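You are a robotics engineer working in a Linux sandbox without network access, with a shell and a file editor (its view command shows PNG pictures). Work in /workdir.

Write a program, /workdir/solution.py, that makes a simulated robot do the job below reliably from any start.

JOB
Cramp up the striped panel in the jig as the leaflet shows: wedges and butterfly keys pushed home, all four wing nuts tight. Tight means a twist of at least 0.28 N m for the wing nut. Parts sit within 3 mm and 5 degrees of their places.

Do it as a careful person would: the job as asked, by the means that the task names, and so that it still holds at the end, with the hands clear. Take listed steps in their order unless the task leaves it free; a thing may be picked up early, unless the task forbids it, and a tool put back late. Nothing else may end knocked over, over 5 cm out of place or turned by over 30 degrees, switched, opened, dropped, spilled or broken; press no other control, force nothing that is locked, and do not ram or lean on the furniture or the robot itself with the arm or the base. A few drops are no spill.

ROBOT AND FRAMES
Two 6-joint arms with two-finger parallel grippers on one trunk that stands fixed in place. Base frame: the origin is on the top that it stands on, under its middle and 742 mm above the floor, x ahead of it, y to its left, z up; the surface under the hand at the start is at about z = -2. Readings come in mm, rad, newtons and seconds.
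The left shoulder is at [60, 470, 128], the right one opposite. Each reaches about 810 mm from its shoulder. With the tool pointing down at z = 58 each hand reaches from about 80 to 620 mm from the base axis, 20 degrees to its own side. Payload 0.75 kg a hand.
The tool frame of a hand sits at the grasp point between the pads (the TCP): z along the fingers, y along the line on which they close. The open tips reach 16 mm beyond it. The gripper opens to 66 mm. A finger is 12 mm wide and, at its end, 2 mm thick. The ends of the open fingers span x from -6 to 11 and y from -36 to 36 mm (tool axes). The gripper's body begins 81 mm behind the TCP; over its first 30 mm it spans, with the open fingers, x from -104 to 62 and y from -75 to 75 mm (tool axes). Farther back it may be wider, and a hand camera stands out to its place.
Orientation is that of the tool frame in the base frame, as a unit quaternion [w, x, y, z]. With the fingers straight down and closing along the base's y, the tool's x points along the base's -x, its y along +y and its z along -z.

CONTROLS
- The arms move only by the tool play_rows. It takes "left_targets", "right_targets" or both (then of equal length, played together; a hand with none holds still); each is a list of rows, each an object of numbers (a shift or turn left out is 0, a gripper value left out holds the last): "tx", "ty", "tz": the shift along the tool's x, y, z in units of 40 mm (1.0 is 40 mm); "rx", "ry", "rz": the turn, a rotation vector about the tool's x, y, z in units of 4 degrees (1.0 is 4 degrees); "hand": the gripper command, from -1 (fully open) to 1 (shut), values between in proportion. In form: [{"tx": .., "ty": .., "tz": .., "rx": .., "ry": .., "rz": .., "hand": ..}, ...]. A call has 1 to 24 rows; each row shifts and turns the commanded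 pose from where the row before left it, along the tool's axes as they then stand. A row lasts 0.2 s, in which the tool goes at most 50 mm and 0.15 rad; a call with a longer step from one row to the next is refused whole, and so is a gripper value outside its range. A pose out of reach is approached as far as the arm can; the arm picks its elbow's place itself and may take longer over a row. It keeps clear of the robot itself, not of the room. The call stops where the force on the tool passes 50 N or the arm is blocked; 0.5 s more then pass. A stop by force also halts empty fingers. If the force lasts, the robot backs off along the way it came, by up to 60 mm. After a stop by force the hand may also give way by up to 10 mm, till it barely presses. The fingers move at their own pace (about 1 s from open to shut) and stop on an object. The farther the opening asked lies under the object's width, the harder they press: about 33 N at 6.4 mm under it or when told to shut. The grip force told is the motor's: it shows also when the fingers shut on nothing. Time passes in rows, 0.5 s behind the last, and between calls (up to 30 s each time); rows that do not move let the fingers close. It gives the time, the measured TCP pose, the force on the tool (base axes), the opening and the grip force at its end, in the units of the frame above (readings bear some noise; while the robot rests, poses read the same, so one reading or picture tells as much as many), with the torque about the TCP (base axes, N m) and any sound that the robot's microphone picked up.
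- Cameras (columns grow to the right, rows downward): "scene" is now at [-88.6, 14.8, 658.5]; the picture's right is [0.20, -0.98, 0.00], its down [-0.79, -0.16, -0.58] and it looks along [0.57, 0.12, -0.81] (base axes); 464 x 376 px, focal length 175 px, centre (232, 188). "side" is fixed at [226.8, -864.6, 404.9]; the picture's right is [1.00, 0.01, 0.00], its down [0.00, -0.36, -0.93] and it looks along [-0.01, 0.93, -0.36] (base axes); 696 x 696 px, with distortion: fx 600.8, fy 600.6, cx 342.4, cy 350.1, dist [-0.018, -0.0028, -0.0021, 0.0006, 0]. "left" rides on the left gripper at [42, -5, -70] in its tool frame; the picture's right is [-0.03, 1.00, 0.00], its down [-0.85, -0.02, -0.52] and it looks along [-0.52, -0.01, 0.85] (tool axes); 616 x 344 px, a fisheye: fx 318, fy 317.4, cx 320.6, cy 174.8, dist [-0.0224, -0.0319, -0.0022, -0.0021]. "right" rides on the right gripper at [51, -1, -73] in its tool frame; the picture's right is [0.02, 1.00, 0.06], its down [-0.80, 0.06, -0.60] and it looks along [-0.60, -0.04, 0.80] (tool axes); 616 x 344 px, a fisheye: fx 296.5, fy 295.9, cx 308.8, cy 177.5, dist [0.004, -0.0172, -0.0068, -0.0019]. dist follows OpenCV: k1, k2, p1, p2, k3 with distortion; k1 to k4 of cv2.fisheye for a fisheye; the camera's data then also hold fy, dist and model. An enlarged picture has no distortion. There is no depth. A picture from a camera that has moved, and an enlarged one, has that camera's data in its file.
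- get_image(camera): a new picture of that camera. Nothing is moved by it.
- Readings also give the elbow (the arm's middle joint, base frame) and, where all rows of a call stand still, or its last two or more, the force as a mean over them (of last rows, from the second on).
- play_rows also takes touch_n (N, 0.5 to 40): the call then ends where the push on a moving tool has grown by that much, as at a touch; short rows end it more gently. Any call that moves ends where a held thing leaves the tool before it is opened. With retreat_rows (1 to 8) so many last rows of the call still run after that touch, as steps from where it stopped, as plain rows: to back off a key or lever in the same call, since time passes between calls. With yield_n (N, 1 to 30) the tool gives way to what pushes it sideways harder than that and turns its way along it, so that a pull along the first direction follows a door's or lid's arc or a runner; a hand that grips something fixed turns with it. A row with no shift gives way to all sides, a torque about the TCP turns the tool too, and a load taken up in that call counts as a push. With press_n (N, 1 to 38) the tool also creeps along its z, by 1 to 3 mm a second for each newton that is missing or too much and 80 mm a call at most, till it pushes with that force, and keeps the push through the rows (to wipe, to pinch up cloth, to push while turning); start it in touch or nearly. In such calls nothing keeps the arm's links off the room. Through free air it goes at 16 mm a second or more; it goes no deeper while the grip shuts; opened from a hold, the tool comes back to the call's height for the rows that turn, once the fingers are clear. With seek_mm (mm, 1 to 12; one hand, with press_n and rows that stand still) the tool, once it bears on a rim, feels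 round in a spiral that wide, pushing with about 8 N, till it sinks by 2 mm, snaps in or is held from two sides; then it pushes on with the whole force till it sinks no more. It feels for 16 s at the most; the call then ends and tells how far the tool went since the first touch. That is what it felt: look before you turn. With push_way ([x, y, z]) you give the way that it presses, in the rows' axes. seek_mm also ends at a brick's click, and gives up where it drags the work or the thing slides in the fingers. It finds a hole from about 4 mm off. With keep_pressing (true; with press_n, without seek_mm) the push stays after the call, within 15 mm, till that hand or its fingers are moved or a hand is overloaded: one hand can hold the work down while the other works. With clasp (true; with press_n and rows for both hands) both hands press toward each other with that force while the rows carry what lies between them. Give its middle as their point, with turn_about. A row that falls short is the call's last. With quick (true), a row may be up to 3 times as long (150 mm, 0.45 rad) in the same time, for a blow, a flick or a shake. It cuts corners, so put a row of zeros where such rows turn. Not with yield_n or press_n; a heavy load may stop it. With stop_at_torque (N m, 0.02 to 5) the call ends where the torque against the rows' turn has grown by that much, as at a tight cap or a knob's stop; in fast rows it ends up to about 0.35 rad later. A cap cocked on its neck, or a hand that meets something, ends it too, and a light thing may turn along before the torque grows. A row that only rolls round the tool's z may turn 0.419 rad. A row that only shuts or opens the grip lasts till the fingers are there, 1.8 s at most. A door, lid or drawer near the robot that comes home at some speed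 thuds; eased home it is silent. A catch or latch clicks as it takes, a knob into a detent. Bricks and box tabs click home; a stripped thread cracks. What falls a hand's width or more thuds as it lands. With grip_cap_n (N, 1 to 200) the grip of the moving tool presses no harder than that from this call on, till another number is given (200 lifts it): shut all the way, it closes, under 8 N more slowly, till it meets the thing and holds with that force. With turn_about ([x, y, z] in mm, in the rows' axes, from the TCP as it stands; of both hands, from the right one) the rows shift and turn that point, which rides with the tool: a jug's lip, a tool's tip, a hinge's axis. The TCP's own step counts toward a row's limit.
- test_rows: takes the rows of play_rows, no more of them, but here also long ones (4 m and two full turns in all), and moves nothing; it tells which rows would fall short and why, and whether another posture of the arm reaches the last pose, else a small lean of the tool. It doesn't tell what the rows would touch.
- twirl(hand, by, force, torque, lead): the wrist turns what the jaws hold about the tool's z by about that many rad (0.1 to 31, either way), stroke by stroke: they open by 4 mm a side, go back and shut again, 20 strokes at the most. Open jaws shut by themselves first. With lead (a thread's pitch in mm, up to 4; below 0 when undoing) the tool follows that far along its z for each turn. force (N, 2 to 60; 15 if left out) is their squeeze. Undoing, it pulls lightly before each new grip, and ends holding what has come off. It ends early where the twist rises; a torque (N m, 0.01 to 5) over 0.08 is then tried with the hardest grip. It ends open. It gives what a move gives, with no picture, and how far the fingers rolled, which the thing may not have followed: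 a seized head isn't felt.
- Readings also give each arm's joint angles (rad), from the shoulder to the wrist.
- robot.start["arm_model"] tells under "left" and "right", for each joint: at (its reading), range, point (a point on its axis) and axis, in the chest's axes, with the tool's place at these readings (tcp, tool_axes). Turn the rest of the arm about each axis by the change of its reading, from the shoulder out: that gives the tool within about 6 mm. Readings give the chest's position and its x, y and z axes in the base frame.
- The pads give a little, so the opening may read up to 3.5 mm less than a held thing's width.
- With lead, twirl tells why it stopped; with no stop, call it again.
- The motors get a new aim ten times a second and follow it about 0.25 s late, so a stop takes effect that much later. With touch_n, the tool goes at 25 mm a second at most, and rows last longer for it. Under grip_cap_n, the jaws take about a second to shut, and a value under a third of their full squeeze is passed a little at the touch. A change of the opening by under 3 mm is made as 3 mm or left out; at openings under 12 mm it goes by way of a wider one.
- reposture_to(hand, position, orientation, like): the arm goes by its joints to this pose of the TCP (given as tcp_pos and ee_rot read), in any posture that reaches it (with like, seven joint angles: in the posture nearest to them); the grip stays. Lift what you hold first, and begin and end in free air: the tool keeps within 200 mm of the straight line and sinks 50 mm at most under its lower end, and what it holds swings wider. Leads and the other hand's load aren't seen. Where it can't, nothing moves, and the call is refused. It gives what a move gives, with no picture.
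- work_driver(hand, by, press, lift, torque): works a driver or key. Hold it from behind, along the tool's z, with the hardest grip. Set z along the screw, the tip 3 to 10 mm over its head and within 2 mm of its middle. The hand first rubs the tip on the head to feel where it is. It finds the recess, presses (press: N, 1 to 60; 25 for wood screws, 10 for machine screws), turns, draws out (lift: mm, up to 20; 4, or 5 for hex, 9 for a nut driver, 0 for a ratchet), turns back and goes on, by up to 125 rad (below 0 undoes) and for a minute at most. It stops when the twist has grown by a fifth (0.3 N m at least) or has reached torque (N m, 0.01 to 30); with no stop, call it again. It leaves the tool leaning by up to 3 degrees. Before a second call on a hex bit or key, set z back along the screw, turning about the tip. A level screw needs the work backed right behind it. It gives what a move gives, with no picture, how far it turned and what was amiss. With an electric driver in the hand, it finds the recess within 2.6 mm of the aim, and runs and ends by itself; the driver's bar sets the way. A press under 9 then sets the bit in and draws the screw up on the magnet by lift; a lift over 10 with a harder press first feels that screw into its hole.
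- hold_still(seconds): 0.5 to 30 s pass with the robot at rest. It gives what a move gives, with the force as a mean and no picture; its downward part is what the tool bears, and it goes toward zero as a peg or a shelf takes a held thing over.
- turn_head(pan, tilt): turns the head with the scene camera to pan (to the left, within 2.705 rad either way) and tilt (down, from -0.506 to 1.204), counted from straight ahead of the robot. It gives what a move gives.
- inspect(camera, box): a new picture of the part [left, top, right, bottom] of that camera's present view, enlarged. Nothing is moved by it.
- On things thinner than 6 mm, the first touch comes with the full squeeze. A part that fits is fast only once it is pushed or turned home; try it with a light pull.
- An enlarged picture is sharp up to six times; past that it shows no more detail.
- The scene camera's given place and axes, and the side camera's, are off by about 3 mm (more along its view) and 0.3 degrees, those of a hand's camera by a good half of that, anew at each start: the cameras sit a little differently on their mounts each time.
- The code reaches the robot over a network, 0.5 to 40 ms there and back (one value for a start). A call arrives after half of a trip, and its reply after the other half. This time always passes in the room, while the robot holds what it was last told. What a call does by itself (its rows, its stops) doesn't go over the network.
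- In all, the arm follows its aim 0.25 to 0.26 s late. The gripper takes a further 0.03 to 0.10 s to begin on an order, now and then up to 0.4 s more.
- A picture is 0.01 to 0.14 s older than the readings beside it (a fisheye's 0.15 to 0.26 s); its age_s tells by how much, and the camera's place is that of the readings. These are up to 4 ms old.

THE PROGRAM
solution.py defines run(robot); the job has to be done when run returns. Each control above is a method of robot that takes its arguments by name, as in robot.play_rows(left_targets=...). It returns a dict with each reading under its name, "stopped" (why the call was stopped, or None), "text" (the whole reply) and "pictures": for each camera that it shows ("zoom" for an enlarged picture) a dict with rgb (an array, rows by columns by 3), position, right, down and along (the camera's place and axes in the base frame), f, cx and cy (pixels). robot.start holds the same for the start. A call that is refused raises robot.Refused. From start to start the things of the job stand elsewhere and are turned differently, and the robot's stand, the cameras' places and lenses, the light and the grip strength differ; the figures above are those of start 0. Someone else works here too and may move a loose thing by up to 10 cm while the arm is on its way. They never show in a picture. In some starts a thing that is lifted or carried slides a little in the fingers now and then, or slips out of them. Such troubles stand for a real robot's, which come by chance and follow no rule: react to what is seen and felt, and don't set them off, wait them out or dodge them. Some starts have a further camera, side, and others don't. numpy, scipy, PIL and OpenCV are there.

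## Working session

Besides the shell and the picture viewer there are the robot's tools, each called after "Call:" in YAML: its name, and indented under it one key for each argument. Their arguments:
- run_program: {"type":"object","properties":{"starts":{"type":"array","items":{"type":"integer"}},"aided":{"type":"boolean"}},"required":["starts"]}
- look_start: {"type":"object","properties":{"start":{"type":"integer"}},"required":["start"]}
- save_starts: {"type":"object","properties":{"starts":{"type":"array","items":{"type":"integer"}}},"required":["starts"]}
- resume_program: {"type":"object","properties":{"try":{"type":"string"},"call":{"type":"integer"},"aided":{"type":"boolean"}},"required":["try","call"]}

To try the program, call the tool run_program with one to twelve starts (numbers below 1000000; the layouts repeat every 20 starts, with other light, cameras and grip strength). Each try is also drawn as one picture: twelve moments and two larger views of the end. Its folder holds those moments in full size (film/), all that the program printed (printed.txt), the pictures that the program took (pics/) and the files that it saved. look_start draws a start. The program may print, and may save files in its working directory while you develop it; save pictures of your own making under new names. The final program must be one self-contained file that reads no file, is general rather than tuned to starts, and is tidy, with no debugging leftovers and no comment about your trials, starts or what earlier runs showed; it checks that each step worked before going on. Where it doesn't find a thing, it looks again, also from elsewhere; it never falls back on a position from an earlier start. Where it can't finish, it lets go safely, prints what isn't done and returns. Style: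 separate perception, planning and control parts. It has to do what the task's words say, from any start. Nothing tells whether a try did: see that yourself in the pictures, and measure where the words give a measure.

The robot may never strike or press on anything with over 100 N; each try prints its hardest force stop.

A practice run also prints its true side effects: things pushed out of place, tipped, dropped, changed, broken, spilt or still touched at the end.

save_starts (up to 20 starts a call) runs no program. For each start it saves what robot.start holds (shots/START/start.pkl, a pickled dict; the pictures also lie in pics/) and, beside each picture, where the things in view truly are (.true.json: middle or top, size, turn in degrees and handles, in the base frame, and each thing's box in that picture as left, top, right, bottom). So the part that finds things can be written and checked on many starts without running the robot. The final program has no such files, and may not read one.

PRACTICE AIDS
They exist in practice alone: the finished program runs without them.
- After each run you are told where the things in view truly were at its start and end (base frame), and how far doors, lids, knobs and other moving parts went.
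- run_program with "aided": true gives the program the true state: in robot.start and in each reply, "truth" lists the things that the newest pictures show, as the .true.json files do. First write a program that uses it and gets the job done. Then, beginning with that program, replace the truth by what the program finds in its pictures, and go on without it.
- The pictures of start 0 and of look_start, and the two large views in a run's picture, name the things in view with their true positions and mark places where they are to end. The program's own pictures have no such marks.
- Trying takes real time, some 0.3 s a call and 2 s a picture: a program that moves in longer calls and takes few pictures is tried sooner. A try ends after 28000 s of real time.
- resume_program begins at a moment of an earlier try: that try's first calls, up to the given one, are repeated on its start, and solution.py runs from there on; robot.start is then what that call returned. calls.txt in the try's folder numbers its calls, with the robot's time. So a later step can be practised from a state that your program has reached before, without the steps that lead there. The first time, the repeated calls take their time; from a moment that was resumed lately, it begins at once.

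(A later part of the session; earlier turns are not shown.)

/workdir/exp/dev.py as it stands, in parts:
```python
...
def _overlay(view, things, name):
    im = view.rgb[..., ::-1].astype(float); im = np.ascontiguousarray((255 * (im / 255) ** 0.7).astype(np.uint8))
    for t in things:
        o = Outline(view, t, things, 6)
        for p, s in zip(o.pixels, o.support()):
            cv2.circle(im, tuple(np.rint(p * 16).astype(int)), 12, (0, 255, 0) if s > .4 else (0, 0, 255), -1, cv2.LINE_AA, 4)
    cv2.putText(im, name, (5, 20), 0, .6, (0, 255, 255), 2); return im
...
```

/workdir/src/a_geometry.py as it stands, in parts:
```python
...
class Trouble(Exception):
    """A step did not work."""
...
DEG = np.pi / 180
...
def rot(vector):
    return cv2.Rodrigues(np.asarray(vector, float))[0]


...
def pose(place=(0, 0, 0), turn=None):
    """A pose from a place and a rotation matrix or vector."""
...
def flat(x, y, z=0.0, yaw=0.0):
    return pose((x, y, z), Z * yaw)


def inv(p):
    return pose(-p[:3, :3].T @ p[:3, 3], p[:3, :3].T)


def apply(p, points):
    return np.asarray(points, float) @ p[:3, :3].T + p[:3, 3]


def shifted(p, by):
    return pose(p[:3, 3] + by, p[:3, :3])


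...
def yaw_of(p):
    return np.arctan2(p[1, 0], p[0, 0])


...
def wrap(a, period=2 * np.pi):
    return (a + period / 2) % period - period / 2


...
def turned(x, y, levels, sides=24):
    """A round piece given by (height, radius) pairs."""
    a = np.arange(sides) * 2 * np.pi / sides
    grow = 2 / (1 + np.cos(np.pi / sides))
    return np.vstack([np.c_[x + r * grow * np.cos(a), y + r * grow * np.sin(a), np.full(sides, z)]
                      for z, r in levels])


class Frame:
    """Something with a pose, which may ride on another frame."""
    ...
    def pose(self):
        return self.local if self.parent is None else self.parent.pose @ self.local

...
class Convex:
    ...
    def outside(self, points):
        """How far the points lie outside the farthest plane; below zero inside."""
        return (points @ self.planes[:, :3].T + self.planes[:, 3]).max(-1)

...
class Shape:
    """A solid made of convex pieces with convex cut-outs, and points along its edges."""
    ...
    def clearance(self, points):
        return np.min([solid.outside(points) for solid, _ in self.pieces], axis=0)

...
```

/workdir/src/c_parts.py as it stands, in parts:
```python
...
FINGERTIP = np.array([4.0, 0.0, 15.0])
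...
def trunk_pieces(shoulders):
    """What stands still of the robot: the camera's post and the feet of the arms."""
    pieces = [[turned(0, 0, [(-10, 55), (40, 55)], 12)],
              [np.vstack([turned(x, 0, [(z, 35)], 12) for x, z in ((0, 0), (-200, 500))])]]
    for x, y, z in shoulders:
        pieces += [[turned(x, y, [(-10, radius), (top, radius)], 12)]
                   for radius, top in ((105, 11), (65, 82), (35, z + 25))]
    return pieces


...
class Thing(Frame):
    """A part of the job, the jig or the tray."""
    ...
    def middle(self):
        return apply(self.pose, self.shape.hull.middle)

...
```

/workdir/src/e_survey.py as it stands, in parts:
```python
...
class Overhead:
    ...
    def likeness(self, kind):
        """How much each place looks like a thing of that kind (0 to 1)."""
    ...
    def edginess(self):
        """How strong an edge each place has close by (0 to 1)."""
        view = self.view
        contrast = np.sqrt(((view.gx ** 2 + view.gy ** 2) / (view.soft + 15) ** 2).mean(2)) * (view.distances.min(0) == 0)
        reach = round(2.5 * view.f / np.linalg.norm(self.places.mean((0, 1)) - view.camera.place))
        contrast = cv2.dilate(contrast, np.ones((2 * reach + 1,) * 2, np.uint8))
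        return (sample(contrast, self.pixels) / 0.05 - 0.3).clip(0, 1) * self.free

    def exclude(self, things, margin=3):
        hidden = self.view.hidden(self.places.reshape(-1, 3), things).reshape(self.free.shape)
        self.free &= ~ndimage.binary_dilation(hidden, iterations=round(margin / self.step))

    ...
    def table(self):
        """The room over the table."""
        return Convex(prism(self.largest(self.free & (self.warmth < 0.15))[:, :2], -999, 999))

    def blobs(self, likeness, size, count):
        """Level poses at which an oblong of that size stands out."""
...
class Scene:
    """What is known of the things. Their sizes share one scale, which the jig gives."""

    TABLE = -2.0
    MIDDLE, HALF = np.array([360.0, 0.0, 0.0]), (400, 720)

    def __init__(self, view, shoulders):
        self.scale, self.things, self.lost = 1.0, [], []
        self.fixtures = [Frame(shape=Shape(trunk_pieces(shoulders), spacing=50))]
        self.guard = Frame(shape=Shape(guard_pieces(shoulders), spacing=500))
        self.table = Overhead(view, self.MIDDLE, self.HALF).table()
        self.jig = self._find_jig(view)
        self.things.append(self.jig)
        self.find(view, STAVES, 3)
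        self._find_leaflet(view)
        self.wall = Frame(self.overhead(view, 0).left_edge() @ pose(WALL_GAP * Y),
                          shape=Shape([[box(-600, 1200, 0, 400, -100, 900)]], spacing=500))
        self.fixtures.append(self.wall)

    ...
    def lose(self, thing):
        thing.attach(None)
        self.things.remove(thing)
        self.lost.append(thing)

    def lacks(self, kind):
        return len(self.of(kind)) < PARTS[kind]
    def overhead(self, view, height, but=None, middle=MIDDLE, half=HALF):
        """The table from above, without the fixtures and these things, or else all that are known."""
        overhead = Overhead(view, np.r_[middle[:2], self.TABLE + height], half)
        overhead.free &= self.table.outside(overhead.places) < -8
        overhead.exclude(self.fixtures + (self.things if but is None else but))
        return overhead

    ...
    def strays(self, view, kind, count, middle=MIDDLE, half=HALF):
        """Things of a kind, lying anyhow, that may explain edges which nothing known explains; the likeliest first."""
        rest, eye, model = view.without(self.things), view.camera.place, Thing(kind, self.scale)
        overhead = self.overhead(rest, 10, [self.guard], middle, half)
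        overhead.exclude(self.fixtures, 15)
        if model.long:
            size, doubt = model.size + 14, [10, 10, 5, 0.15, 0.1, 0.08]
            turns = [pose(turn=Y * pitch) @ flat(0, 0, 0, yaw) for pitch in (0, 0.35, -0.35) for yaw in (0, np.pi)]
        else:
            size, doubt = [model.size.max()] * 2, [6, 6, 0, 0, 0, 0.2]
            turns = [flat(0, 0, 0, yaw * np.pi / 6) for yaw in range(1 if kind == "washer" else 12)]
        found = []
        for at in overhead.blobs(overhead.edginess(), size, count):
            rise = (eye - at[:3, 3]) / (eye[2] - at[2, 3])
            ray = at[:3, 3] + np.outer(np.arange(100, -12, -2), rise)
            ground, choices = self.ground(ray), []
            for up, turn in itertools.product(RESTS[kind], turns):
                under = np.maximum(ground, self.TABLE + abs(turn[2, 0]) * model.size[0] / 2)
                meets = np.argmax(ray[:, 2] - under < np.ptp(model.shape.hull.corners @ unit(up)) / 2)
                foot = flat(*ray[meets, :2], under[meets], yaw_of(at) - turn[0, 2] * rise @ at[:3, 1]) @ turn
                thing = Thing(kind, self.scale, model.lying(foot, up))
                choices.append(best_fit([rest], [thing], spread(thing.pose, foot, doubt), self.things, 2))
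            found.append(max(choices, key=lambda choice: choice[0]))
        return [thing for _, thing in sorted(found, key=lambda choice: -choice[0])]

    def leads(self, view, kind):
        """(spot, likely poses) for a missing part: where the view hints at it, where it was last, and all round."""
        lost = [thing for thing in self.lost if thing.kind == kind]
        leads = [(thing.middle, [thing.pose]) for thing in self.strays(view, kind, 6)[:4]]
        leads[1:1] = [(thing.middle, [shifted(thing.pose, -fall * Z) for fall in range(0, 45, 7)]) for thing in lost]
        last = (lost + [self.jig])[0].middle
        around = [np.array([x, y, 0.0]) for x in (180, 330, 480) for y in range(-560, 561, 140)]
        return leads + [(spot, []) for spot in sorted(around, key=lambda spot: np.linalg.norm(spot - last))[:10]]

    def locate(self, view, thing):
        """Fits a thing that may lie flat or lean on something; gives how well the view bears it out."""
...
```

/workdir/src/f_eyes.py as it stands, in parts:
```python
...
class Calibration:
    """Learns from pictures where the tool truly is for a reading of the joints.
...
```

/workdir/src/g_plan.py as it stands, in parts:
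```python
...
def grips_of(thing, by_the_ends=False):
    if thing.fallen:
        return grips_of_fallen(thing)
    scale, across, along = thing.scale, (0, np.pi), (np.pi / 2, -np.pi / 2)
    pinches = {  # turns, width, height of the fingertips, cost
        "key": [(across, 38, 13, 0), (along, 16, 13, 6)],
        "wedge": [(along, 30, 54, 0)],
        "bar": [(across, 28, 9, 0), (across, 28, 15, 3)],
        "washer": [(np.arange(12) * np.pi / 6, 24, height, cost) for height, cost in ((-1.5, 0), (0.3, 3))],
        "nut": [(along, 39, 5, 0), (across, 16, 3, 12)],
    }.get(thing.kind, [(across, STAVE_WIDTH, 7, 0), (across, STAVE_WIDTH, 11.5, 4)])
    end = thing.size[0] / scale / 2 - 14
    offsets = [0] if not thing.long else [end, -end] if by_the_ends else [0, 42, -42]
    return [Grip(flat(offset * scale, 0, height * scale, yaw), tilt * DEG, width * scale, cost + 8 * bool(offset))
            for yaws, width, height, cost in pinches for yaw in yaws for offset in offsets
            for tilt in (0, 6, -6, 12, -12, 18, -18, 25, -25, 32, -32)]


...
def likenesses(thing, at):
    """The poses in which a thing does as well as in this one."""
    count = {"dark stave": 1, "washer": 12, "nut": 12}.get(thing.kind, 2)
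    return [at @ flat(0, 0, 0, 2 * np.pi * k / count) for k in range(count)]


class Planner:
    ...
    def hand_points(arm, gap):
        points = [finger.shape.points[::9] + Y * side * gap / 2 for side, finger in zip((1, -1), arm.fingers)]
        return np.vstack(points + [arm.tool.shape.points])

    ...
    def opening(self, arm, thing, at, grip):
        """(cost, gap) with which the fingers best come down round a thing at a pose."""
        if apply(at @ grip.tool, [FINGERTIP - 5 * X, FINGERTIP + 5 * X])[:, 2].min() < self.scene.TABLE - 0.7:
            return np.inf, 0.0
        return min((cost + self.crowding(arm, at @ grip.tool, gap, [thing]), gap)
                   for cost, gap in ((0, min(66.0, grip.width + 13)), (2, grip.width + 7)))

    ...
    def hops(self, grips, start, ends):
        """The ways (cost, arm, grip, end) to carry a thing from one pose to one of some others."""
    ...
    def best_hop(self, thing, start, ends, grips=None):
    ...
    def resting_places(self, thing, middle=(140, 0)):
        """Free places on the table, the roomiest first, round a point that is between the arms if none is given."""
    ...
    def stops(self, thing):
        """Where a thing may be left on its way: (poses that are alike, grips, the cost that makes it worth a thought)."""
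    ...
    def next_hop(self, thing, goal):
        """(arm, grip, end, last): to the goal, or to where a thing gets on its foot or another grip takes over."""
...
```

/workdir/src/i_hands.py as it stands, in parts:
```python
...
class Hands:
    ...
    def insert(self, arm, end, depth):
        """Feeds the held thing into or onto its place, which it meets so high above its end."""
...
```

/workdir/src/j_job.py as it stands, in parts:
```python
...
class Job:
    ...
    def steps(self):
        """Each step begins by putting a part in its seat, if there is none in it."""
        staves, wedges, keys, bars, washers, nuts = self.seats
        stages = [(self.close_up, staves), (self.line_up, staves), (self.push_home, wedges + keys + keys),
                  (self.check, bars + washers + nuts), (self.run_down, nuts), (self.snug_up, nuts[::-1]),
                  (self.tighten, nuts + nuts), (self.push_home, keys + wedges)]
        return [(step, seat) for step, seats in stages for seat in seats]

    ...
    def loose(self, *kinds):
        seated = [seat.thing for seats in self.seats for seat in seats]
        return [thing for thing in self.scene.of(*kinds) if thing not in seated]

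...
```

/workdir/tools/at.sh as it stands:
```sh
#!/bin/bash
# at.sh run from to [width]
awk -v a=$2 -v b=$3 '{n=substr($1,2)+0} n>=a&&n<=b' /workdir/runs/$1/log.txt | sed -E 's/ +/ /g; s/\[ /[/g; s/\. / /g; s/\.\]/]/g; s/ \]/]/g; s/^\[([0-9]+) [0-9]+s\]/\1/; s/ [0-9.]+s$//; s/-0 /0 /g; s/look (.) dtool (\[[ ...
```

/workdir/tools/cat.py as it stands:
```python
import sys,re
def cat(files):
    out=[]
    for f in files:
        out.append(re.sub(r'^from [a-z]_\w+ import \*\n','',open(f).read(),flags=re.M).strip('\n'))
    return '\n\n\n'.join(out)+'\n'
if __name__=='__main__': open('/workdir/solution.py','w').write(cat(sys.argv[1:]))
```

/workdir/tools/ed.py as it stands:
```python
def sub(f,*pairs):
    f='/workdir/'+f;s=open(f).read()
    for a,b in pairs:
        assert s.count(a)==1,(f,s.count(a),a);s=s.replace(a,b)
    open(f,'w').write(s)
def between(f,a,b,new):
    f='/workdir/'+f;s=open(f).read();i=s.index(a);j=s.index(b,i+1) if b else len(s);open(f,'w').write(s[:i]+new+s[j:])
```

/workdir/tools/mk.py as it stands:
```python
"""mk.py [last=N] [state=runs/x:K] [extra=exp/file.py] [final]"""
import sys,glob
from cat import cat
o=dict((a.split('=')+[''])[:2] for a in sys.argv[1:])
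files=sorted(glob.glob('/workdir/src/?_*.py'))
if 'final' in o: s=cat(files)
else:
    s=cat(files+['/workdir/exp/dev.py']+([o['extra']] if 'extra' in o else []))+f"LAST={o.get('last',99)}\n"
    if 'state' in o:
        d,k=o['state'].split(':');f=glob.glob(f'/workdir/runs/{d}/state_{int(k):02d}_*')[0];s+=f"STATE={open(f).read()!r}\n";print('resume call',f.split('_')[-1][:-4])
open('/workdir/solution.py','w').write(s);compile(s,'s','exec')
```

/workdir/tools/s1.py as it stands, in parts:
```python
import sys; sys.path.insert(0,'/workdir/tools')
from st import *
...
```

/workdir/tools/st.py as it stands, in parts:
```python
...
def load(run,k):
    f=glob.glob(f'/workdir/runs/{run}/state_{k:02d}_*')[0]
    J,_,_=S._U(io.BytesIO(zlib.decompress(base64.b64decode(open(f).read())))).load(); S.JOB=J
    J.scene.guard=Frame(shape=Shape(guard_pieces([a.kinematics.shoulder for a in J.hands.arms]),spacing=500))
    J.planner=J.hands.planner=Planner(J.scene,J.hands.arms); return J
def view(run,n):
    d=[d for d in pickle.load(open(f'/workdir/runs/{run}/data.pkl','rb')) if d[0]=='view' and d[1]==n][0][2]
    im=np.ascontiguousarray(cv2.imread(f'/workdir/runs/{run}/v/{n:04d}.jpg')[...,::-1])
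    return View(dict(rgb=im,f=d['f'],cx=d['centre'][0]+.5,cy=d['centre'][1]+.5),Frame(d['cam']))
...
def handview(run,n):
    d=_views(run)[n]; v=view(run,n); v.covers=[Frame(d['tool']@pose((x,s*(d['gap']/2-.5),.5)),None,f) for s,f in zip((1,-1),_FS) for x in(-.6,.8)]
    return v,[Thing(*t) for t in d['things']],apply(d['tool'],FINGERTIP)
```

View /workdir/view/a.png

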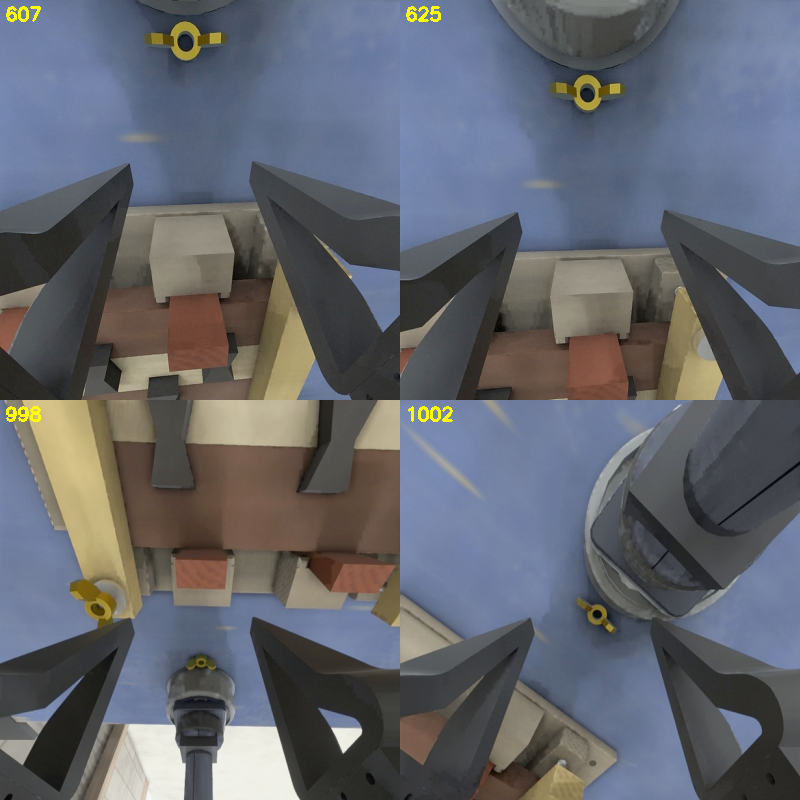

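View /workdir/view/b.png

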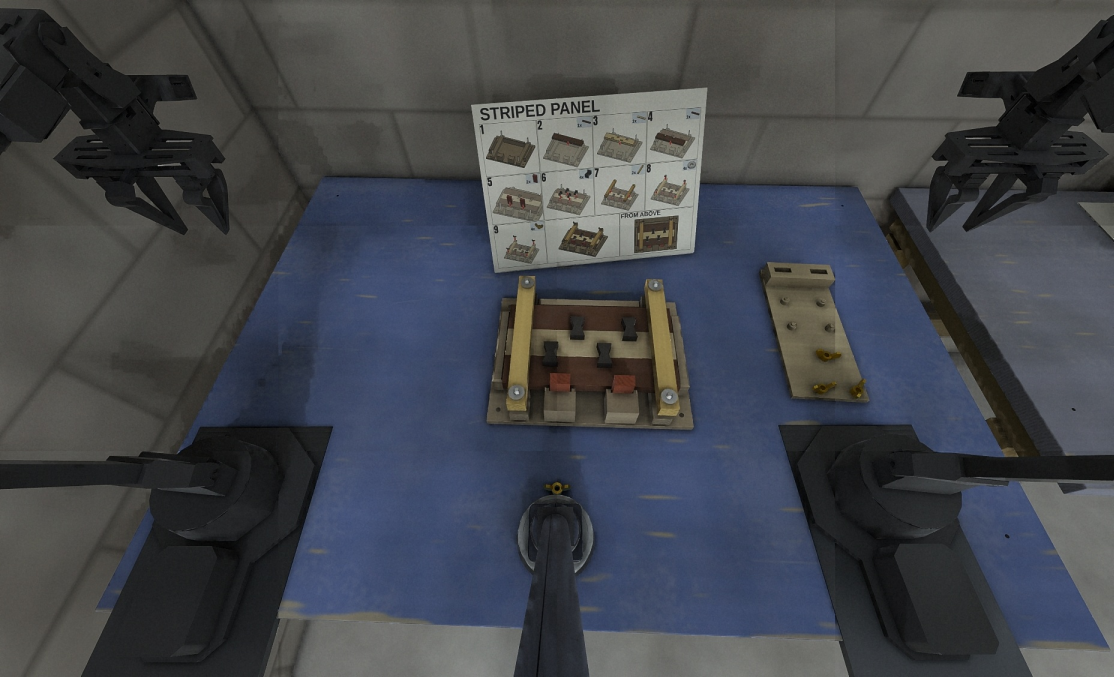

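```bash
cd /workdir && tools/at.sh 042_start143 350 405 200; cat > tools/t15.py <<'E'
from st import *
run='042_start149'
sh=Frame(shape=Shape([[turned(0,0,[(-2,53),(3,53)],36)],[turned(0,0,[(3,45),(32,45)],36)]],spacing=2))
ims=[]
for n in (625,998,1002):
    v,_,_=handview(run,n); ims.append(S._overlay(v,[sh],str(n)))
v=view(run,622); im=S._overlay(v,[sh],'')[760:1000,800:1040]; ims.append(cv2.resize(im,ims[0].shape[1::-1]))
cv2.imwrite('/workdir/view/a.png',np.vstack([np.hstack(ims[:2]),np.hstack(ims[2:])]))
E
cd tools && python t15.py
```

```text
350 gap 43.4 -> 43.4 0.1 N
352 r [0 0.2 0.2 0 0 0] jig 0.84/274 key 0.80/80 [-0.2 -0.1 0.3 0 0 -0.1] injig [-25.9 -21.7 44.1 0.1 0 -90.1]
352 CHECK key [0 -0.1 0.1] 0.1
352 STEP 11 push_home [('key', array([-26., 65]))] real 619
352 HOP key [575 174 -2] [0 0 1] left cost 0 w 38 leans [12, 12] to [308 -18 42] True
352 way r [[320, -495, 290]]
353 way l [[575, 181, 71]]
355 l [0 0 0 0 0 0] jig 0.00/0 key 0.00/88 [0 0 0 0 0 0] injig [228.9 274 0 0 0 96.2]
355 TROUBLE the key is not where it was
356 way l [[320, 445, 290]]
370 HOP key [642 163 -2] [0 0 1] left cost 6 w 16 leans [32, 32] to [308 -18 42] True
370 way l [[631, 163, 68]]
373 l [-0.8 -0.4 1.5 0 0 -0] jig 0.00/0 key 0.89/62 [-1.1 0.9 0 0 0 -0.4] injig [295.5 266.4 0 0 0 94.5]
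374 settle 1 True [-0.8 0.7 -1.3] [0 0.1 -0.1] bend 0.83
375 l [-0.2 -0.1 0.3 0 0 0] jig 0.00/0 key 0.91/80 [-0.3 0.3 0 0 0 0] injig [295.3 266.1 0 0 0 94.5]
379 settle 4 True [-0.1 -0.7 0.8] [-0.3 0.1 0] bend 0.84
380 gap 0 -> 18.5 33.0 N
381 gap 24.0 -> 24.5 0.0 N
381 TROUBLE the key is not in the fingers
382 way l [[320, 445, 290]]
397 way l [[631, 164, 71]]
400 l [0 0 0 0 0 0] jig 0.00/0
401 SEEK key [644 165 62] 1 0.81 [641.2 163.7 10] [0 0 1]
401 way l [[633, 165, 175], [634, 172, 175], [634, 172, 71]]
405 l [0 0 0 0 0 0] jig 0.00/0
```

View /workdir/view/a.png

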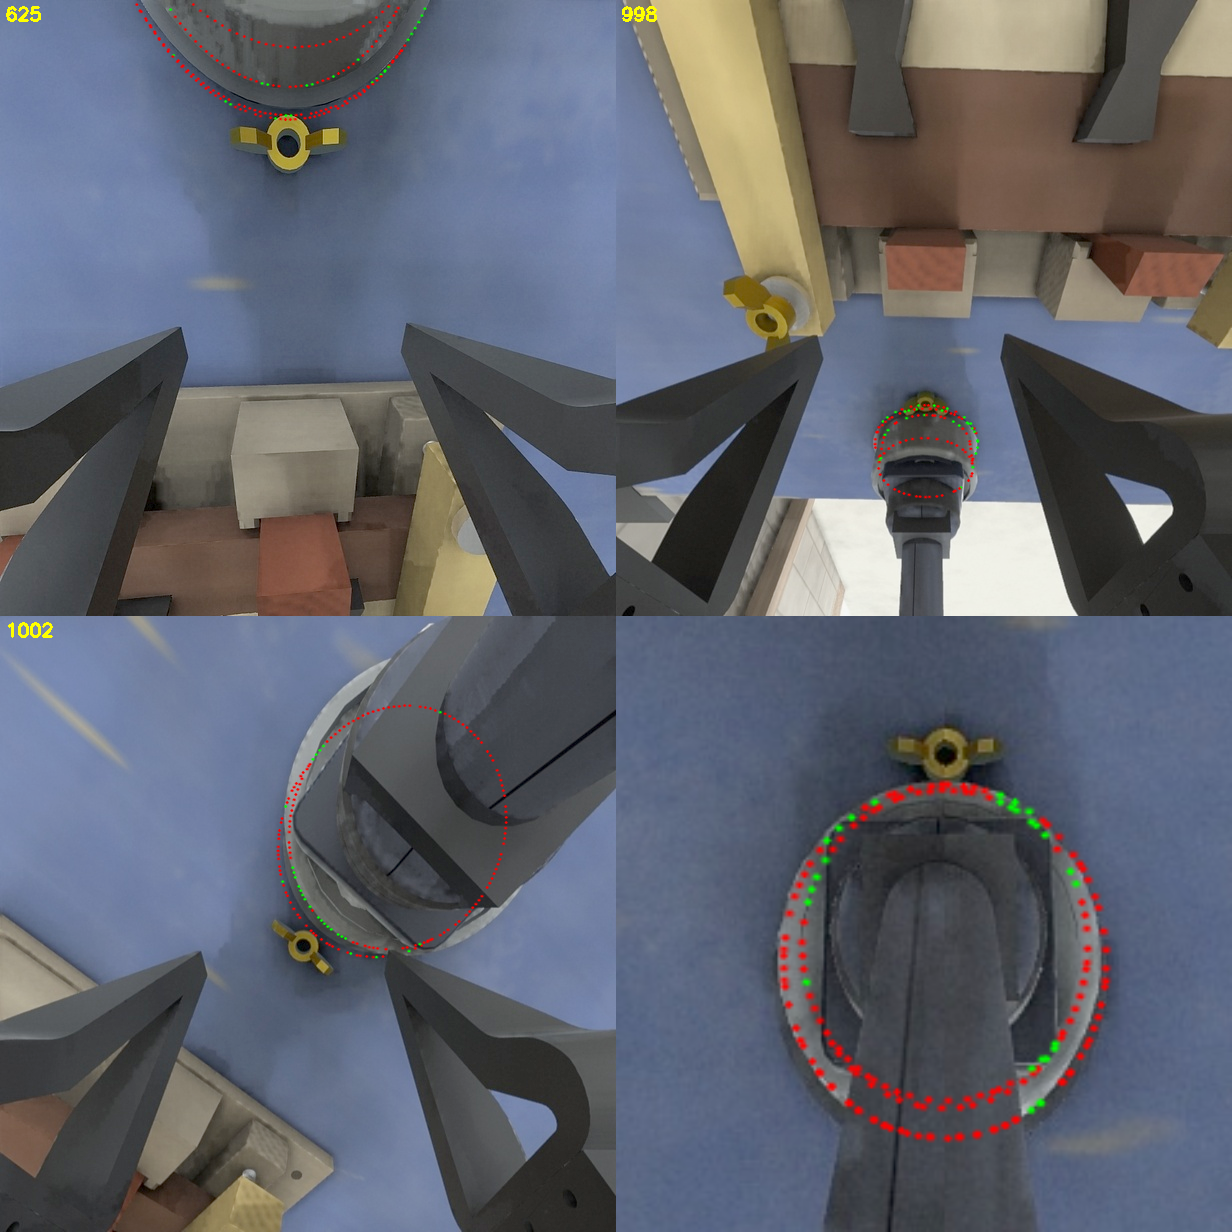

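```bash
cd /workdir && for f in runs/03[3-9]*/log.txt runs/04*/log.txt; do awk -v f=$f '/HOP (key|nut)/ && / w 1[0-9] /{h=$0; on=1} /HOP/ && !/ w 1[0-9] /{on=0} on && /gap 0 ->/{match(h,/HOP [a-z]+/); k=substr(h,RSTART,RLENGTH); match(h,/w [0-9]+ leans [^t]*/); print f, k, substr(h,RSTART,RLENGTH), $6; on=0}' $f; done | head -40; tools/at.sh 042_start143 405 435 160
```

```text
runs/036_start120/log.txt HOP nut w 16 leans [18, 18]  14.5
runs/041_start139/log.txt HOP key w 16 leans [12, 12]  16.0
runs/041_start140/log.txt HOP nut w 16 leans [25, 25]  14.5
runs/042_start143/log.txt HOP key w 16 leans [32, 32]  18.5
runs/042_start143/log.txt HOP key w 16 leans [32, 32]  16.8
runs/042_start159/log.txt HOP key w 16 leans [12, 12]  14.8
405 l [0 0 0 0 0 0] jig 0.00/0
406 SEEK key [638 164 53] 1 0.82 [641.3 164.4 10] [0 0 1]
406 HOP key [641 164 -2] [0 0 1] left cost 6 w 16 leans [32, 32] to [308 -18 42] True
406 way l [[630, 172, 175], [637, 164, 175], [637, 164, 72]]
409 l [-0.1 0.2 0.2 0.1 0.1 -0.1] jig 0.00/0 key 0.84/124 [1 -1.3 0 0 0 -0.1] injig [294 267.7 0 0 0 -85.8]
410 settle 1 True [-0.9 1.2 -0.5] [0 -0.3 0.1] bend 0.81
411 l [0.1 0.1 0 0.1 0 -0] jig 0.00/0 key 0.84/139 [0.7 0.6 0 0 0 0] injig [294.6 267.1 0 0 0 -85.8]
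416 settle 5 True [0.9 0.7 -0.3] [-0.5 -0.1 0.2] bend 0.79
417 gap 0 -> 16.8 33.2 N
419 l [0 0 0 0 0 0] jig 0.00/0 held 0.74/111 [0.4 -0.2 0.2 0.1 -0.2 0.5] injig [293.1 267.6 26.7 0.2 0.6 -85.5]
419 way l [[635, 163, 150], [304, -18, 150], [304, -18, 107]]
422 l [-0.6 1.4 1.4 0.1 -0.2 -0.1] jig 0.79/146 held 0.76/111 [0 0.5 0.2 0.8 -0.1 -0] injig [-23.2 65.7 80.7 0.8 -1 -89.8]
424 settle 2 True [-0.4 -0.2 -0.7] [-0.1 -0.2 0.1] bend 1.11
425 l [-0.2 0.8 0.7 0.1 0 0.1] jig 0.77/188 held 0.70/105 [0.2 -0.4 -0.1 -0.7 0 -0.3] injig [-26.1 65.8 58.2 -0.2 0.5 -90.5]
425 settle 0 True [0 0.4 1.2] [0.1 0.4 0.5] bend 1.11
426 bear [0 0 -3] off [0.4 0.9 0.6] [0.2 -0.1 0.3] F [1.4 -1.2 7.2] gap 16.1
427 bear [0 0 -3.5] off [1.3 2 0.6] [-0.1 -0.1 0] F [-2.1 11.7 2.8] gap 16.1
428 bear [0 0 -4] off [0.7 0.7 0.6] [-0.1 -0.1 -0.1] F [0.6 0.4 6.9] gap 16.1
429 l [-0.4 0.1 0.5 0 -0.1 -0] jig 0.79/184 held 0.62/98 [-0.9 -0.7 0.4 0.5 1 -0.3] injig [-25.8 67.1 53.7 1.3 0.4 -90.1]
430 bear [0 0 -4.5] off [0 2.3 -1.3] [-0.5 0.1 0.1] F [-4.1 13.5 3.9] gap 15.7
431 bear [0 0 -1] off [-0.9 -0.3 2.9] [0 -0.1 0.3] F [-0.7 -3.3 5.9] gap 15.4
432 bear [0 0 -21] off [-1.6 -0.5 1.9] [0.2 -0.1 -0] F [-0.9 -3.1 22.1] gap 15.4
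433 bear [0 0 -2] off [0.1 0 -0.1] [0 0 0.1] F [-0.6 -2.5 7.3] gap 15.4
434 gap 22.4 -> 22.4 0.0 N
```

```bash
cd /workdir && cp -r src /tmp/src_042 && cat > /tmp/re2.py <<'E'
import sys
sys.path.insert(0,'/workdir/tools')
from ed import *
sub('src/c_parts.py',('[(-10, 55), (40, 55)]','[(-10, 52), (5, 52), (55, 45)]'))
sub('src/g_plan.py',('(along, 16, 13, 6)','(along, 18, 13, 6)'))
sub('src/e_survey.py',
('''    """What is known of the things. Their sizes share one scale, which the jig gives."""
''','''    """What is known of the things. Their sizes share one scale, which the jig gives.

    In the scene's own axes the table's top lies at TABLE. How high the robot truly stands
    against it is found by the hand cameras, and goes into each arm's Calibration.
    """
'''),
('''        self.scale, self.things, self.lost = 1.0, [], []
''','''        self.scale, self.things, self.lost, self.last_seen = 1.0, [], [], {}
'''),
('''        self.lost.append(thing)
''','''        self.lost.append(thing)
        self.last_seen[thing.kind] = thing.middle
'''),
('''        """Things of a kind, lying anyhow, that may explain edges which nothing known explains; the likeliest first."""
''','''        """Things of a kind, lying anyhow, that may explain new edges or colours; the likeliest first."""
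'''),
('''        overhead.exclude(self.fixtures, 15)
        if model.long:
''','''        overhead.exclude(self.fixtures, 15)
        bare = self.overhead(view, model.size.min() / 2, None, middle, half)
        coloured = [] if model.long else bare.blobs(bare.likeness(kind), model.size, 2)
        if model.long:
'''),
('''        for at in overhead.blobs(overhead.edginess(), size, count):
''','''        for at in overhead.blobs(overhead.edginess(), size, count) + coloured:
'''),
('''        last = (lost + [self.jig])[0].middle
        around = [np.array([x, y, 0.0]) for x in (180, 330, 480) for y in range(-560, 561, 140)]
        return leads + [(spot, []) for spot in sorted(around, key=lambda spot: np.linalg.norm(spot - last))[:10]]
''','''        last = self.last_seen.get(kind, self.jig.middle)
        around = [np.array([x, y, 0.0]) for x in (90, 210, 350, 490, 620) for y in range(-560, 561, 140)]
        return leads + [(spot, []) for spot in sorted(around, key=lambda spot: np.linalg.norm(spot - last))[:10]]
'''))
E
python /tmp/re2.py && python tools/mk.py && cat > tools/t15.py <<'E'
from st import *
run='042_start149'
J=load(run,23); sc=J.scene; sc.last_seen={}
sc.fixtures[0]=Frame(shape=Shape(trunk_pieces([a.kinematics.shoulder for a in J.hands.arms]),spacing=50))
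for n in (622,769):
    t=time.time(); L=sc.leads(view(run,n),'nut'); print(n,[s.round() for s,g in L[:4]],round(time.time()-t,1))
for n in (625,998,1002):
    v,_,tip=handview(run,n); T=sc.strays(v,'nut',3,tip,110); print(n,[(round(sc.locate(v,t),2),t.middle.round()) for t in T])
nut=Thing('nut',sc.scale,flat(62,-1,-2,np.pi/2)); sc.things.append(nut)
for s in J.seats[5]:
    a,g,e,l=J.planner.next_hop(nut,shifted(s.pose,8*Z)); print(a.side,g.cost,e[:3,3].round(),l)
E
cd tools && time python t15.py
```

```text
622 [array([ 285., -469.,   19.]), array([ 285., -469.,   19.]), array([62., -0.,  9.]), array([62., -0.,  9.])] 9.3
769 [array([62., -0.,  9.]), array([ 389., -172.,   99.]), array([ 470., -201.,    9.]), array([188.,  60.,  92.])] 9.1
625 [(np.float64(0.82), array([62., -1.,  9.])), (np.float64(0.82), array([62., -1.,  9.])), (np.float64(0.32), array([176.,  28.,  17.])), (np.float64(0.25), array([188.,  46.,  40.])), (0.02, array([176., -43.,  64.]))]
998 [(np.float64(0.63), array([62., -1.,  9.])), (np.float64(0.79), array([183.,  60.,  92.])), (0.23, array([199., -75.,  66.]))]
1002 [(np.float64(0.72), array([62., -1.,  9.])), (np.float64(0.72), array([62., -1.,  9.])), (0.0, array([177.,  68.,  19.])), (0.0, array([178.,  68.,  19.])), (np.float64(0.0), array([168.,  53.,  21.]))]
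left 0 [396.  53.  89.] True
left 0 [184.  59.  89.] True
right 0 [ 389. -172.   89.] True
right 0 [ 176. -165.   89.] True
real	0m43.472s
user	0m47.995s
sys	0m0.500s
```

```bash
cd /workdir && cat > /tmp/re3.py <<'E'
import sys
sys.path.insert(0,'/workdir/tools')
from ed import *
sub('src/e_survey.py',
('''        bare = self.overhead(view, model.size.min() / 2, None, middle, half)
        coloured = [] if model.long else bare.blobs(bare.likeness(kind), model.size, 2)
''',''),
('''        found = []
        for at in overhead.blobs(overhead.edginess(), size, count) + coloured:
''','''        spots, found = overhead.blobs(overhead.edginess(), size, count), []
        if not model.long:
            bare = self.overhead(view, model.size.min() / 2, None, middle, half)
            spots += [at for at in bare.blobs(bare.likeness(kind), model.size, 2)
                      if all(np.linalg.norm((at - spot)[:2, 3]) > 10 for spot in spots)]
        for at in spots:
'''))
E
python /tmp/re3.py && python tools/mk.py last=24 && cd tools && python t15.py | head -5; cat ../exp/drop.py
```

```text
622 [array([ 285., -469.,   19.]), array([ 285., -469.,   19.]), array([62., -0.,  9.]), array([62., -0.,  9.])] 8.0
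769 [array([62., -0.,  9.]), array([ 389., -172.,   99.]), array([188.,  60.,  92.]), array([ 700., -614.,    6.])] 6.8
625 [(np.float64(0.82), array([62., -1.,  9.])), (np.float64(0.82), array([62., -1.,  9.])), (np.float64(0.32), array([176.,  28.,  17.])), (np.float64(0.25), array([188.,  46.,  40.])), (0.02, array([176., -43.,  64.]))]
998 [(np.float64(0.63), array([62., -1.,  9.])), (np.float64(0.79), array([183.,  60.,  92.])), (0.23, array([199., -75.,  66.]))]
1002 [(np.float64(0.72), array([62., -1.,  9.])), (np.float64(0.72), array([62., -1.,  9.])), (0.0, array([177.,  68.,  19.])), (0.0, array([178.,  68.,  19.])), (np.float64(0.0), array([168.,  53.,  21.]))]
_DROPS = None
@_wrap(Hands, 'carry')
def _(old, self, arm, at):
    global _DROPS, _RNG
    if _DROPS is None:
        _RNG = np.random.default_rng(int(abs(self.scene.jig.place[1]) * 100) + SEED); _DROPS = {k for k in PARTS if _RNG.random() < CHANCE.get(k, 0)}
    if arm.held.kind in _DROPS:
        _DROPS.remove(arm.held.kind); way = self.planner.way(arm, at @ inv(arm.held.local), arm.gap)
        for o in self.arms:
            if o is not arm: self.park(o)
        qs = [q for a, b in itertools.pairwise([arm.joints] + way) for q in arm.line(a, b, 0.7)]; n = _RNG.integers(1, len(qs)); qs = qs[:n] + [qs[n]] * 3
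        print('DROP', BOT.n, arm.held.kind, (arm.calibration.tool(qs[-1]) @ arm.held.local)[:3, 3].round()); log('DROP')
        with contextlib.suppress(Trouble): arm.play(qs, [0] * (n - 1) + [arm.gap + 8] * 4)
        with contextlib.suppress(Trouble): self.lift(arm, 10); arm.set_gap(0)
        raise Trouble('dropped')
    return old(self, arm, at)
@_wrap(Job, 'attempt')
def _(old, self, step, seat):
    try: old(self, step, seat)
    except Trouble:
        if seat.kind in STAVES + ['bar']: raise
        print('GIVEUP', BOT.n, seat.kind); self.withdraw(seat); PARTS[seat.kind] = len(self.scene.of(seat.kind))
Job.TRIES = 4
SEED = 0
CHANCE = {'dark stave': .2, 'light stave': .2, 'wedge': .8, 'key': 1, 'bar': .4, 'washer': 1, 'nut': 1}
```

Call:
run_program:
  starts: [149]

```text
start 149: the program ran to its end; ended at 1029 s after 693 calls; force stops 0; side effects: none; picture: runs/043_start149/film.png
truly, at the start (base frame, mm): dark stave middle [110.0, 216.0, 9.0], turned -100.0 degrees; light stave middle [373.0, 303.0, 9.0], turned -82.0 degrees; dark stave middle [260.0, 291.0, 9.0], turned -63.0 degrees; butterfly key middle [437.0, 120.0, 11.0], turned -100.0 degrees; butterfly key middle [452.0, 228.0, 11.0], turned -97.0 degrees; butterfly key middle [513.0, 226.0, 11.0], turned -107.0 degrees; butterfly key middle [513.0, 307.0, 11.0], turned -101.0 degrees; clamping bar middle [295.0, -251.0, 11.0], turned -6.0 degrees; clamping bar middle [279.0, -337.0, 11.0], turned 3.0 degrees; red wedge middle [472.0, -443.0, 46.0], turned 86.0 degrees; red wedge middle [467.0, -511.0, 46.0], turned 86.0 degrees; thick washer middle [354.0, -435.0, 20.0], turned -105.0 degrees; thick washer middle [350.0, -503.0, 20.0], turned -99.0 degrees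; thick washer middle [412.0, -439.0, 20.0], turned 110.0 degrees; thick washer middle [407.0, -507.0, 20.0], turned 72.0 degrees; wing nut middle [225.0, -445.0, 20.0], turned 101.0 degrees
truly, at the end (base frame, mm): dark stave middle [240.0, -57.0, 43.0], turned -92.0 degrees; light stave middle [292.0, -59.0, 43.0], turned -92.0 degrees; dark stave middle [345.0, -60.0, 43.0], turned 88.0 degrees; butterfly key middle [268.0, 8.0, 55.0], turned -92.0 degrees; butterfly key middle [316.0, -125.0, 56.0], turned -92.0 degrees; butterfly key middle [265.0, -80.0, 55.0], turned -92.0 degrees; butterfly key middle [319.0, -37.0, 55.0], turned 88.0 degrees; clamping bar middle [287.0, -173.0, 65.0], turned -2.0 degrees; clamping bar middle [297.0, 55.0, 65.0], turned 178.0 degrees; red wedge middle [206.0, -105.0, 55.0], turned 88.0 degrees; red wedge middle [209.0, -8.0, 55.0], turned 88.0 degrees; thick washer middle [395.0, -176.0, 80.0], turned -104.0 degrees; thick washer middle [181.0, -169.0, 80.0], turned 20.0 degrees; thick washer middle [403.0, 49.0, 80.0], turned 168.0 degrees; thick washer middle [189.0, 58.0, 80.0], turned 163.0 degrees; wing nut middle [226.0, -445.0, 20.0], turned 101.0 degrees
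DONE 693 1121
```

```bash
cd /workdir && cat > /tmp/re4.py <<'E'
import sys
sys.path.insert(0,'/workdir/tools')
from ed import *
sub('src/e_survey.py',
('''            spots += [at for at in bare.blobs(bare.likeness(kind), model.size, 2)
                      if all(np.linalg.norm((at - spot)[:2, 3]) > 10 for spot in spots)]
''','''            spots += bare.blobs(bare.likeness(kind), model.size, 2)
'''),
('''        return [thing for _, thing in sorted(found, key=lambda choice: -choice[0])]
''','''        found = [thing for _, thing in sorted(found, key=lambda choice: -choice[0])]
        return [thing for k, thing in enumerate(found)
                if all(np.linalg.norm(thing.middle - better.middle) > 3 for better in found[:k])]
'''))
E
python /tmp/re4.py && python tools/mk.py; for f in runs/03[34]*/log.txt runs/037*/log.txt runs/04[12]*/log.txt; do awk -v f=$f '/HOP/{if(p){print f, substr(h,index(h,"HOP")+4,34), "->", substr($0,index($0,"HOP")+4,34); p=0}; h=$0} /is not where it was/{p=1}' $f; done
```

```text
runs/033_start101/log.txt dark stave [119. 176.  -2.] left c -> dark stave [163. 107.  -2.] right 
runs/033_start102/log.txt key [515. 165.  -2.] left cost 0.4 -> key [524. 261.  -2.] left cost 0.4
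runs/033_start103/log.txt dark stave [159. 161.  -2.] left c -> dark stave [158.  63.  -2.] right 
runs/033_start107/log.txt key [525. 252.  -2.] left cost 1.4 -> key [464. 285.  -2.] left cost 1.4
runs/037_start122/log.txt key [491. 324.  -2.] [ 0. -0.  1.] -> key [548. 401.  -2.] [ 0. -0.  1.]
runs/037_start123/log.txt dark stave [148. 163.  -2.] [-0.   -> dark stave [160. 233.  -2.] [0. 0.
runs/037_start126/log.txt key [559. 219.  -2.] [0. 0. 1.] le -> key [516. 172.  -2.] [ 0. -0.  1.]
runs/037_start129/log.txt key [517. 312.  -2.] [-0.  0.  1.] -> key [516. 231.  -2.] [-0.  0.  1.]
runs/037_start130/log.txt key [494. 311.  -2.] [ 0. -0.  1.] -> key [462. 192.  -2.] [-0.  0.  1.]
runs/037_start134/log.txt washer [ 91. -21.  -2.] [0. 0. 1.] -> washer [ 51. -87.  -2.] [-0.  0.  
runs/041_start136/log.txt dark stave [311. 296.  -2.] [-0. - -> dark stave [332. 389.  -2.] [-0. -
runs/041_start138/log.txt light stave [274. 357.  -2.] [-0.  -> light stave [277. 455.  -2.] [0. 0
runs/041_start141/log.txt light stave [405. 312.  -2.] [ 0.  -> light stave [372. 394.  -2.] [ 0. 
runs/041_start147/log.txt key [480. 387.  -2.] [ 0. -0.  1.] -> key [427. 309.  -2.] [0. 0. 1.] le
runs/041_start148/log.txt dark stave [371. 430.  -2.] [-0. - -> dark stave [331. 494.  -2.] [-0. -
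runs/041_start150/log.txt dark stave [ 95. 222.  -2.] [0. 0. -> dark stave [404. 261.  -2.] [-0. -
runs/042_start143/log.txt key [575. 174.  -2.] [0. 0. 1.] le -> key [642. 163.  -2.] [-0.  0.  1.]
runs/042_start144/log.txt bar [ 351. -292.   -2.] [-0.  0.   -> bar [ 443. -317.   -2.] [ 0. -0.  
runs/042_start149/log.txt nut [116.  -2.  -2.] [0. 0. 1.] le -> nut [ 285. -468.    8.] [ 0. -0.  
runs/042_start151/log.txt dark stave [445. 363.  -2.] [ 0. - -> dark stave [189. 245.  -2.] [-0.  
runs/042_start157/log.txt key [580. 190.  -2.] [-0.  0.  1.] -> key [507. 246.  -2.] [0. 0. 1.] le
```

```bash
cd /workdir && cat > tools/t16.py <<'E'
from st import *
part=int(sys.argv[1]); rng=np.random.default_rng(part); S.log=lambda *a:None; Trouble.__init__=S._ti
runs=sorted(os.path.basename(r) for r in glob.glob('/workdir/runs/04[12]_*'))[part::2]
t0=time.time()
for run in runs:
  for k in (0,1,2,8,11,16,17,6,18,22):
    try: J=load(run,k)
    except Exception as e: print(run,k,e); continue
    sc,P=J.scene,J.planner; sc.fixtures[0]=Frame(shape=Shape(trunk_pieces([a.kinematics.shoulder for a in P.arms]),spacing=50))
    seat=J.steps()[k][1]; L=J.loose(seat.kind)
    if not L: continue
    t=L[rng.integers(len(L))]
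    if seat.kind in('wedge','washer','nut'):
        if seat.kind=='wedge': continue
        t.pose=P.resting_places(t)[0]
    p0=t.pose
    for _ in range(50):
        at=shifted(p0,rng.uniform(50,100)*rot(Z*rng.uniform(0,6.28))[0]); pts=apply(at,t.shape.points[::4])
        room=P.clearance(pts,[t,sc.guard],table=False).min()
        if room>2 and sc.table.outside(pts).max()<-5: break
    else: continue
    t.pose=at; costs=[]; ok=False
    try:
        for h in range(6):
            a,g,e,l=P.next_hop(t,seat.pose); costs.append(round(float(P.opening(a,t,t.pose,g)[0])))
            if l: ok=True; break
            t.pose=e
    except Trouble: pass
    print(run,k,t.kind,at[:2,3].round(),round(yaw_of(at)/DEG),'room',round(room),'OK' if ok else 'FAIL',costs,round(time.time()-t0),flush=True)
E
cd tools; (timeout 560 python t16.py 0 > /tmp/m0.txt 2>&1 &) ; timeout 560 python t16.py 1 > /tmp/m1.txt 2>&1; sleep 10; cat /tmp/m0.txt /tmp/m1.txt | grep -c OK; grep -h "FAIL\|Error" /tmp/m0.txt /tmp/m1.txt; tail -n1 /tmp/m0.txt /tmp/m1.txt
```

```text
214
042_start157 11 key [664. 227.] 100 room 30 FAIL [] 56
==> /tmp/m0.txt <==
042_start158 22 nut [131. -94.] 2 room 30 OK [0] 66

==> /tmp/m1.txt <==
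042_start159 22 nut [157. -83.] -6 room 30 OK [0] 61
```

```bash
cd /workdir && sed -i 's/25, -25, 32, -32)\]/25, -25, 32, -32, 40, -40)]/' src/g_plan.py && python tools/mk.py && sed -i 's/^for run in runs:/for run in runs*7:/' tools/t16.py && cd tools; (timeout 560 python t16.py 0 > /tmp/m0.txt 2>&1 &) ; timeout 560 python t16.py 1 > /tmp/m1.txt 2>&1; sleep 10; cat /tmp/m0.txt /tmp/m1.txt | grep -c OK; grep -h "FAIL\|Error" /tmp/m0.txt /tmp/m1.txt; grep -h "OK \[[2-9][0-9]" /tmp/m0.txt /tmp/m1.txt | head -30
```

```text
1497
041_start154 11 key [682. 175.] 108 room 25 FAIL [] 139
041_start140 11 key [693. 360.] 90 room 5 FAIL [] 217
041_start147 11 key [559.  72.] 81 room 10 FAIL [] 313
042_start157 11 key [664. 227.] 100 room 30 FAIL [] 61
042_start153 8 key [700. 413.] 100 room 29 FAIL [] 107
041_start137 8 key [639. 218.] 100 room 23 FAIL [] 152
042_start153 11 key [670. 438.] 100 room 30 FAIL [] 200
041_start155 11 key [550. -11.] 91 room 2 FAIL [] 232
042_start157 11 key [647. 244.] 100 room 30 FAIL [] 248
041_start137 11 key [638. 196.] 100 room 19 FAIL [] 257
042_start157 11 key [675. 198.] 100 room 28 FAIL [] 295
041_start155 8 key [549. -15.] 91 room 3 FAIL [] 331
041_start147 0 dark stave [323. 280.] 92 room 2 OK [25, 0] 311
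```

```bash
cd /workdir && cat > tools/t15.py <<'E'
from st import *
S.log=lambda *a:None
ims=[]
for run,k,x,y,yaw in (('041_start137',8,639,218,100),('042_start153',11,670,438,100),('042_start157',11,647,244,100),('041_start147',11,559,72,81)):
    J=load(run,k); P=J.planner; seat=J.steps()[k][1]; w=min(J.loose('key'),key=lambda t:abs(wrap(yaw_of(t.pose)-yaw*DEG,np.pi)))
    w.pose=flat(x,y,-2,yaw*DEG)
    H=P.hops(grips_of(w),w.pose,[w.pose]); print(run,len(H))
    names=[t.kind for t in J.scene.things]+['trunk','leaflet','wall','guard']; T=[*J.scene.things,*J.scene.fixtures,J.scene.guard]
    out=[]
    for c,a,g,e in H:
        tool=w.pose@g.tool; pts=P.hand_points(a,g.width+7); beh=FINGERTIP[2]-pts[:,2]; W=apply(tool,pts)
        r=[((t.shape.clearance(apply(inv(t.pose),W))-0.08*beh).min().round(1),n) for t,n in zip(T,names) if t is not w]
        out.append(([(float(x),n) for x,n in sorted(r)[:2]],round(float(c),1),a.side,round(yaw_of(tool)/DEG),tool[:3,2].round(2).tolist()))
    for o in sorted(out,reverse=True)[:3]: print('  ',o)
    print('  direct',P.best_hop(w,w.pose,likenesses(w,seat.pose))[0],[(round(float(P.best_hop(w,w.pose,pl)[0]),1),round(float(P.best_hop(w,pl[0],likenesses(w,seat.pose))[0]),1)) for pl,_,_ in P.stops(w)[:6]])
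E
cd tools && time python t15.py
```

```text
041_start137 7
   ([(-30.1, 'leaflet'), (0.7, 'key')], 22.1, 'left', 10, [0.63, 0.11, -0.77])
   ([(-31.7, 'leaflet'), (10.7, 'key')], 19.2, 'left', -170, [0.52, 0.09, -0.85])
   ([(-31.7, 'leaflet'), (10.4, 'key')], 21.5, 'left', -170, [0.42, 0.07, -0.91])
  direct inf [(inf, 2.4), (inf, 2.4), (inf, 1.6), (inf, 2.7), (inf, 2.4), (inf, 2.7)]
042_start153 10
   ([(-16.7, 'leaflet'), (106.4, 'jig')], 17.6, 'left', -170, [0.52, 0.09, -0.85])
   ([(-16.9, 'leaflet'), (102.8, 'jig')], 23.3, 'left', -170, [0.63, 0.11, -0.77])
   ([(-16.9, 'leaflet'), (101.1, 'jig')], 22.1, 'left', 10, [0.63, 0.11, -0.77])
  direct inf [(inf, 0.4), (inf, 0.4), (inf, 0.5), (inf, 0.4), (inf, 0.4), (inf, 0.4)]
042_start157 9
   ([(77.6, 'leaflet'), (133.6, 'jig')], 25.9, 'left', -80, [0.11, -0.63, -0.77])
   ([(-9.5, 'leaflet'), (58.1, 'jig')], 17.9, 'left', 10, [0.3, 0.05, -0.95])
   ([(-9.9, 'leaflet'), (85.5, 'jig')], 23.5, 'left', -170, [0.3, 0.05, -0.95])
  direct 19.979248267460267 [(inf, 0.7), (inf, 0.7), (inf, 1.0), (inf, 0.7), (inf, 0.6), (inf, 0.7)]
041_start147 7
   ([(-7.0, 'leaflet'), (6.5, 'jig')], 23.1, 'left', 171, [0.63, -0.1, -0.77])
   ([(-8.9, 'leaflet'), (-8.7, 'dark stave')], 17.6, 'left', -9, [0.52, -0.08, -0.85])
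   ([(-9.1, 'leaflet'), (13.6, 'jig')], 19.6, 'left', 171, [0.52, -0.08, -0.85])
  direct inf [(inf, 1.3), (inf, 1.1), (inf, 1.1), (inf, 1.3), (inf, 2.2), (inf, 4.2)]
real	0m5.904s
user	0m8.249s
sys	0m0.780s
```

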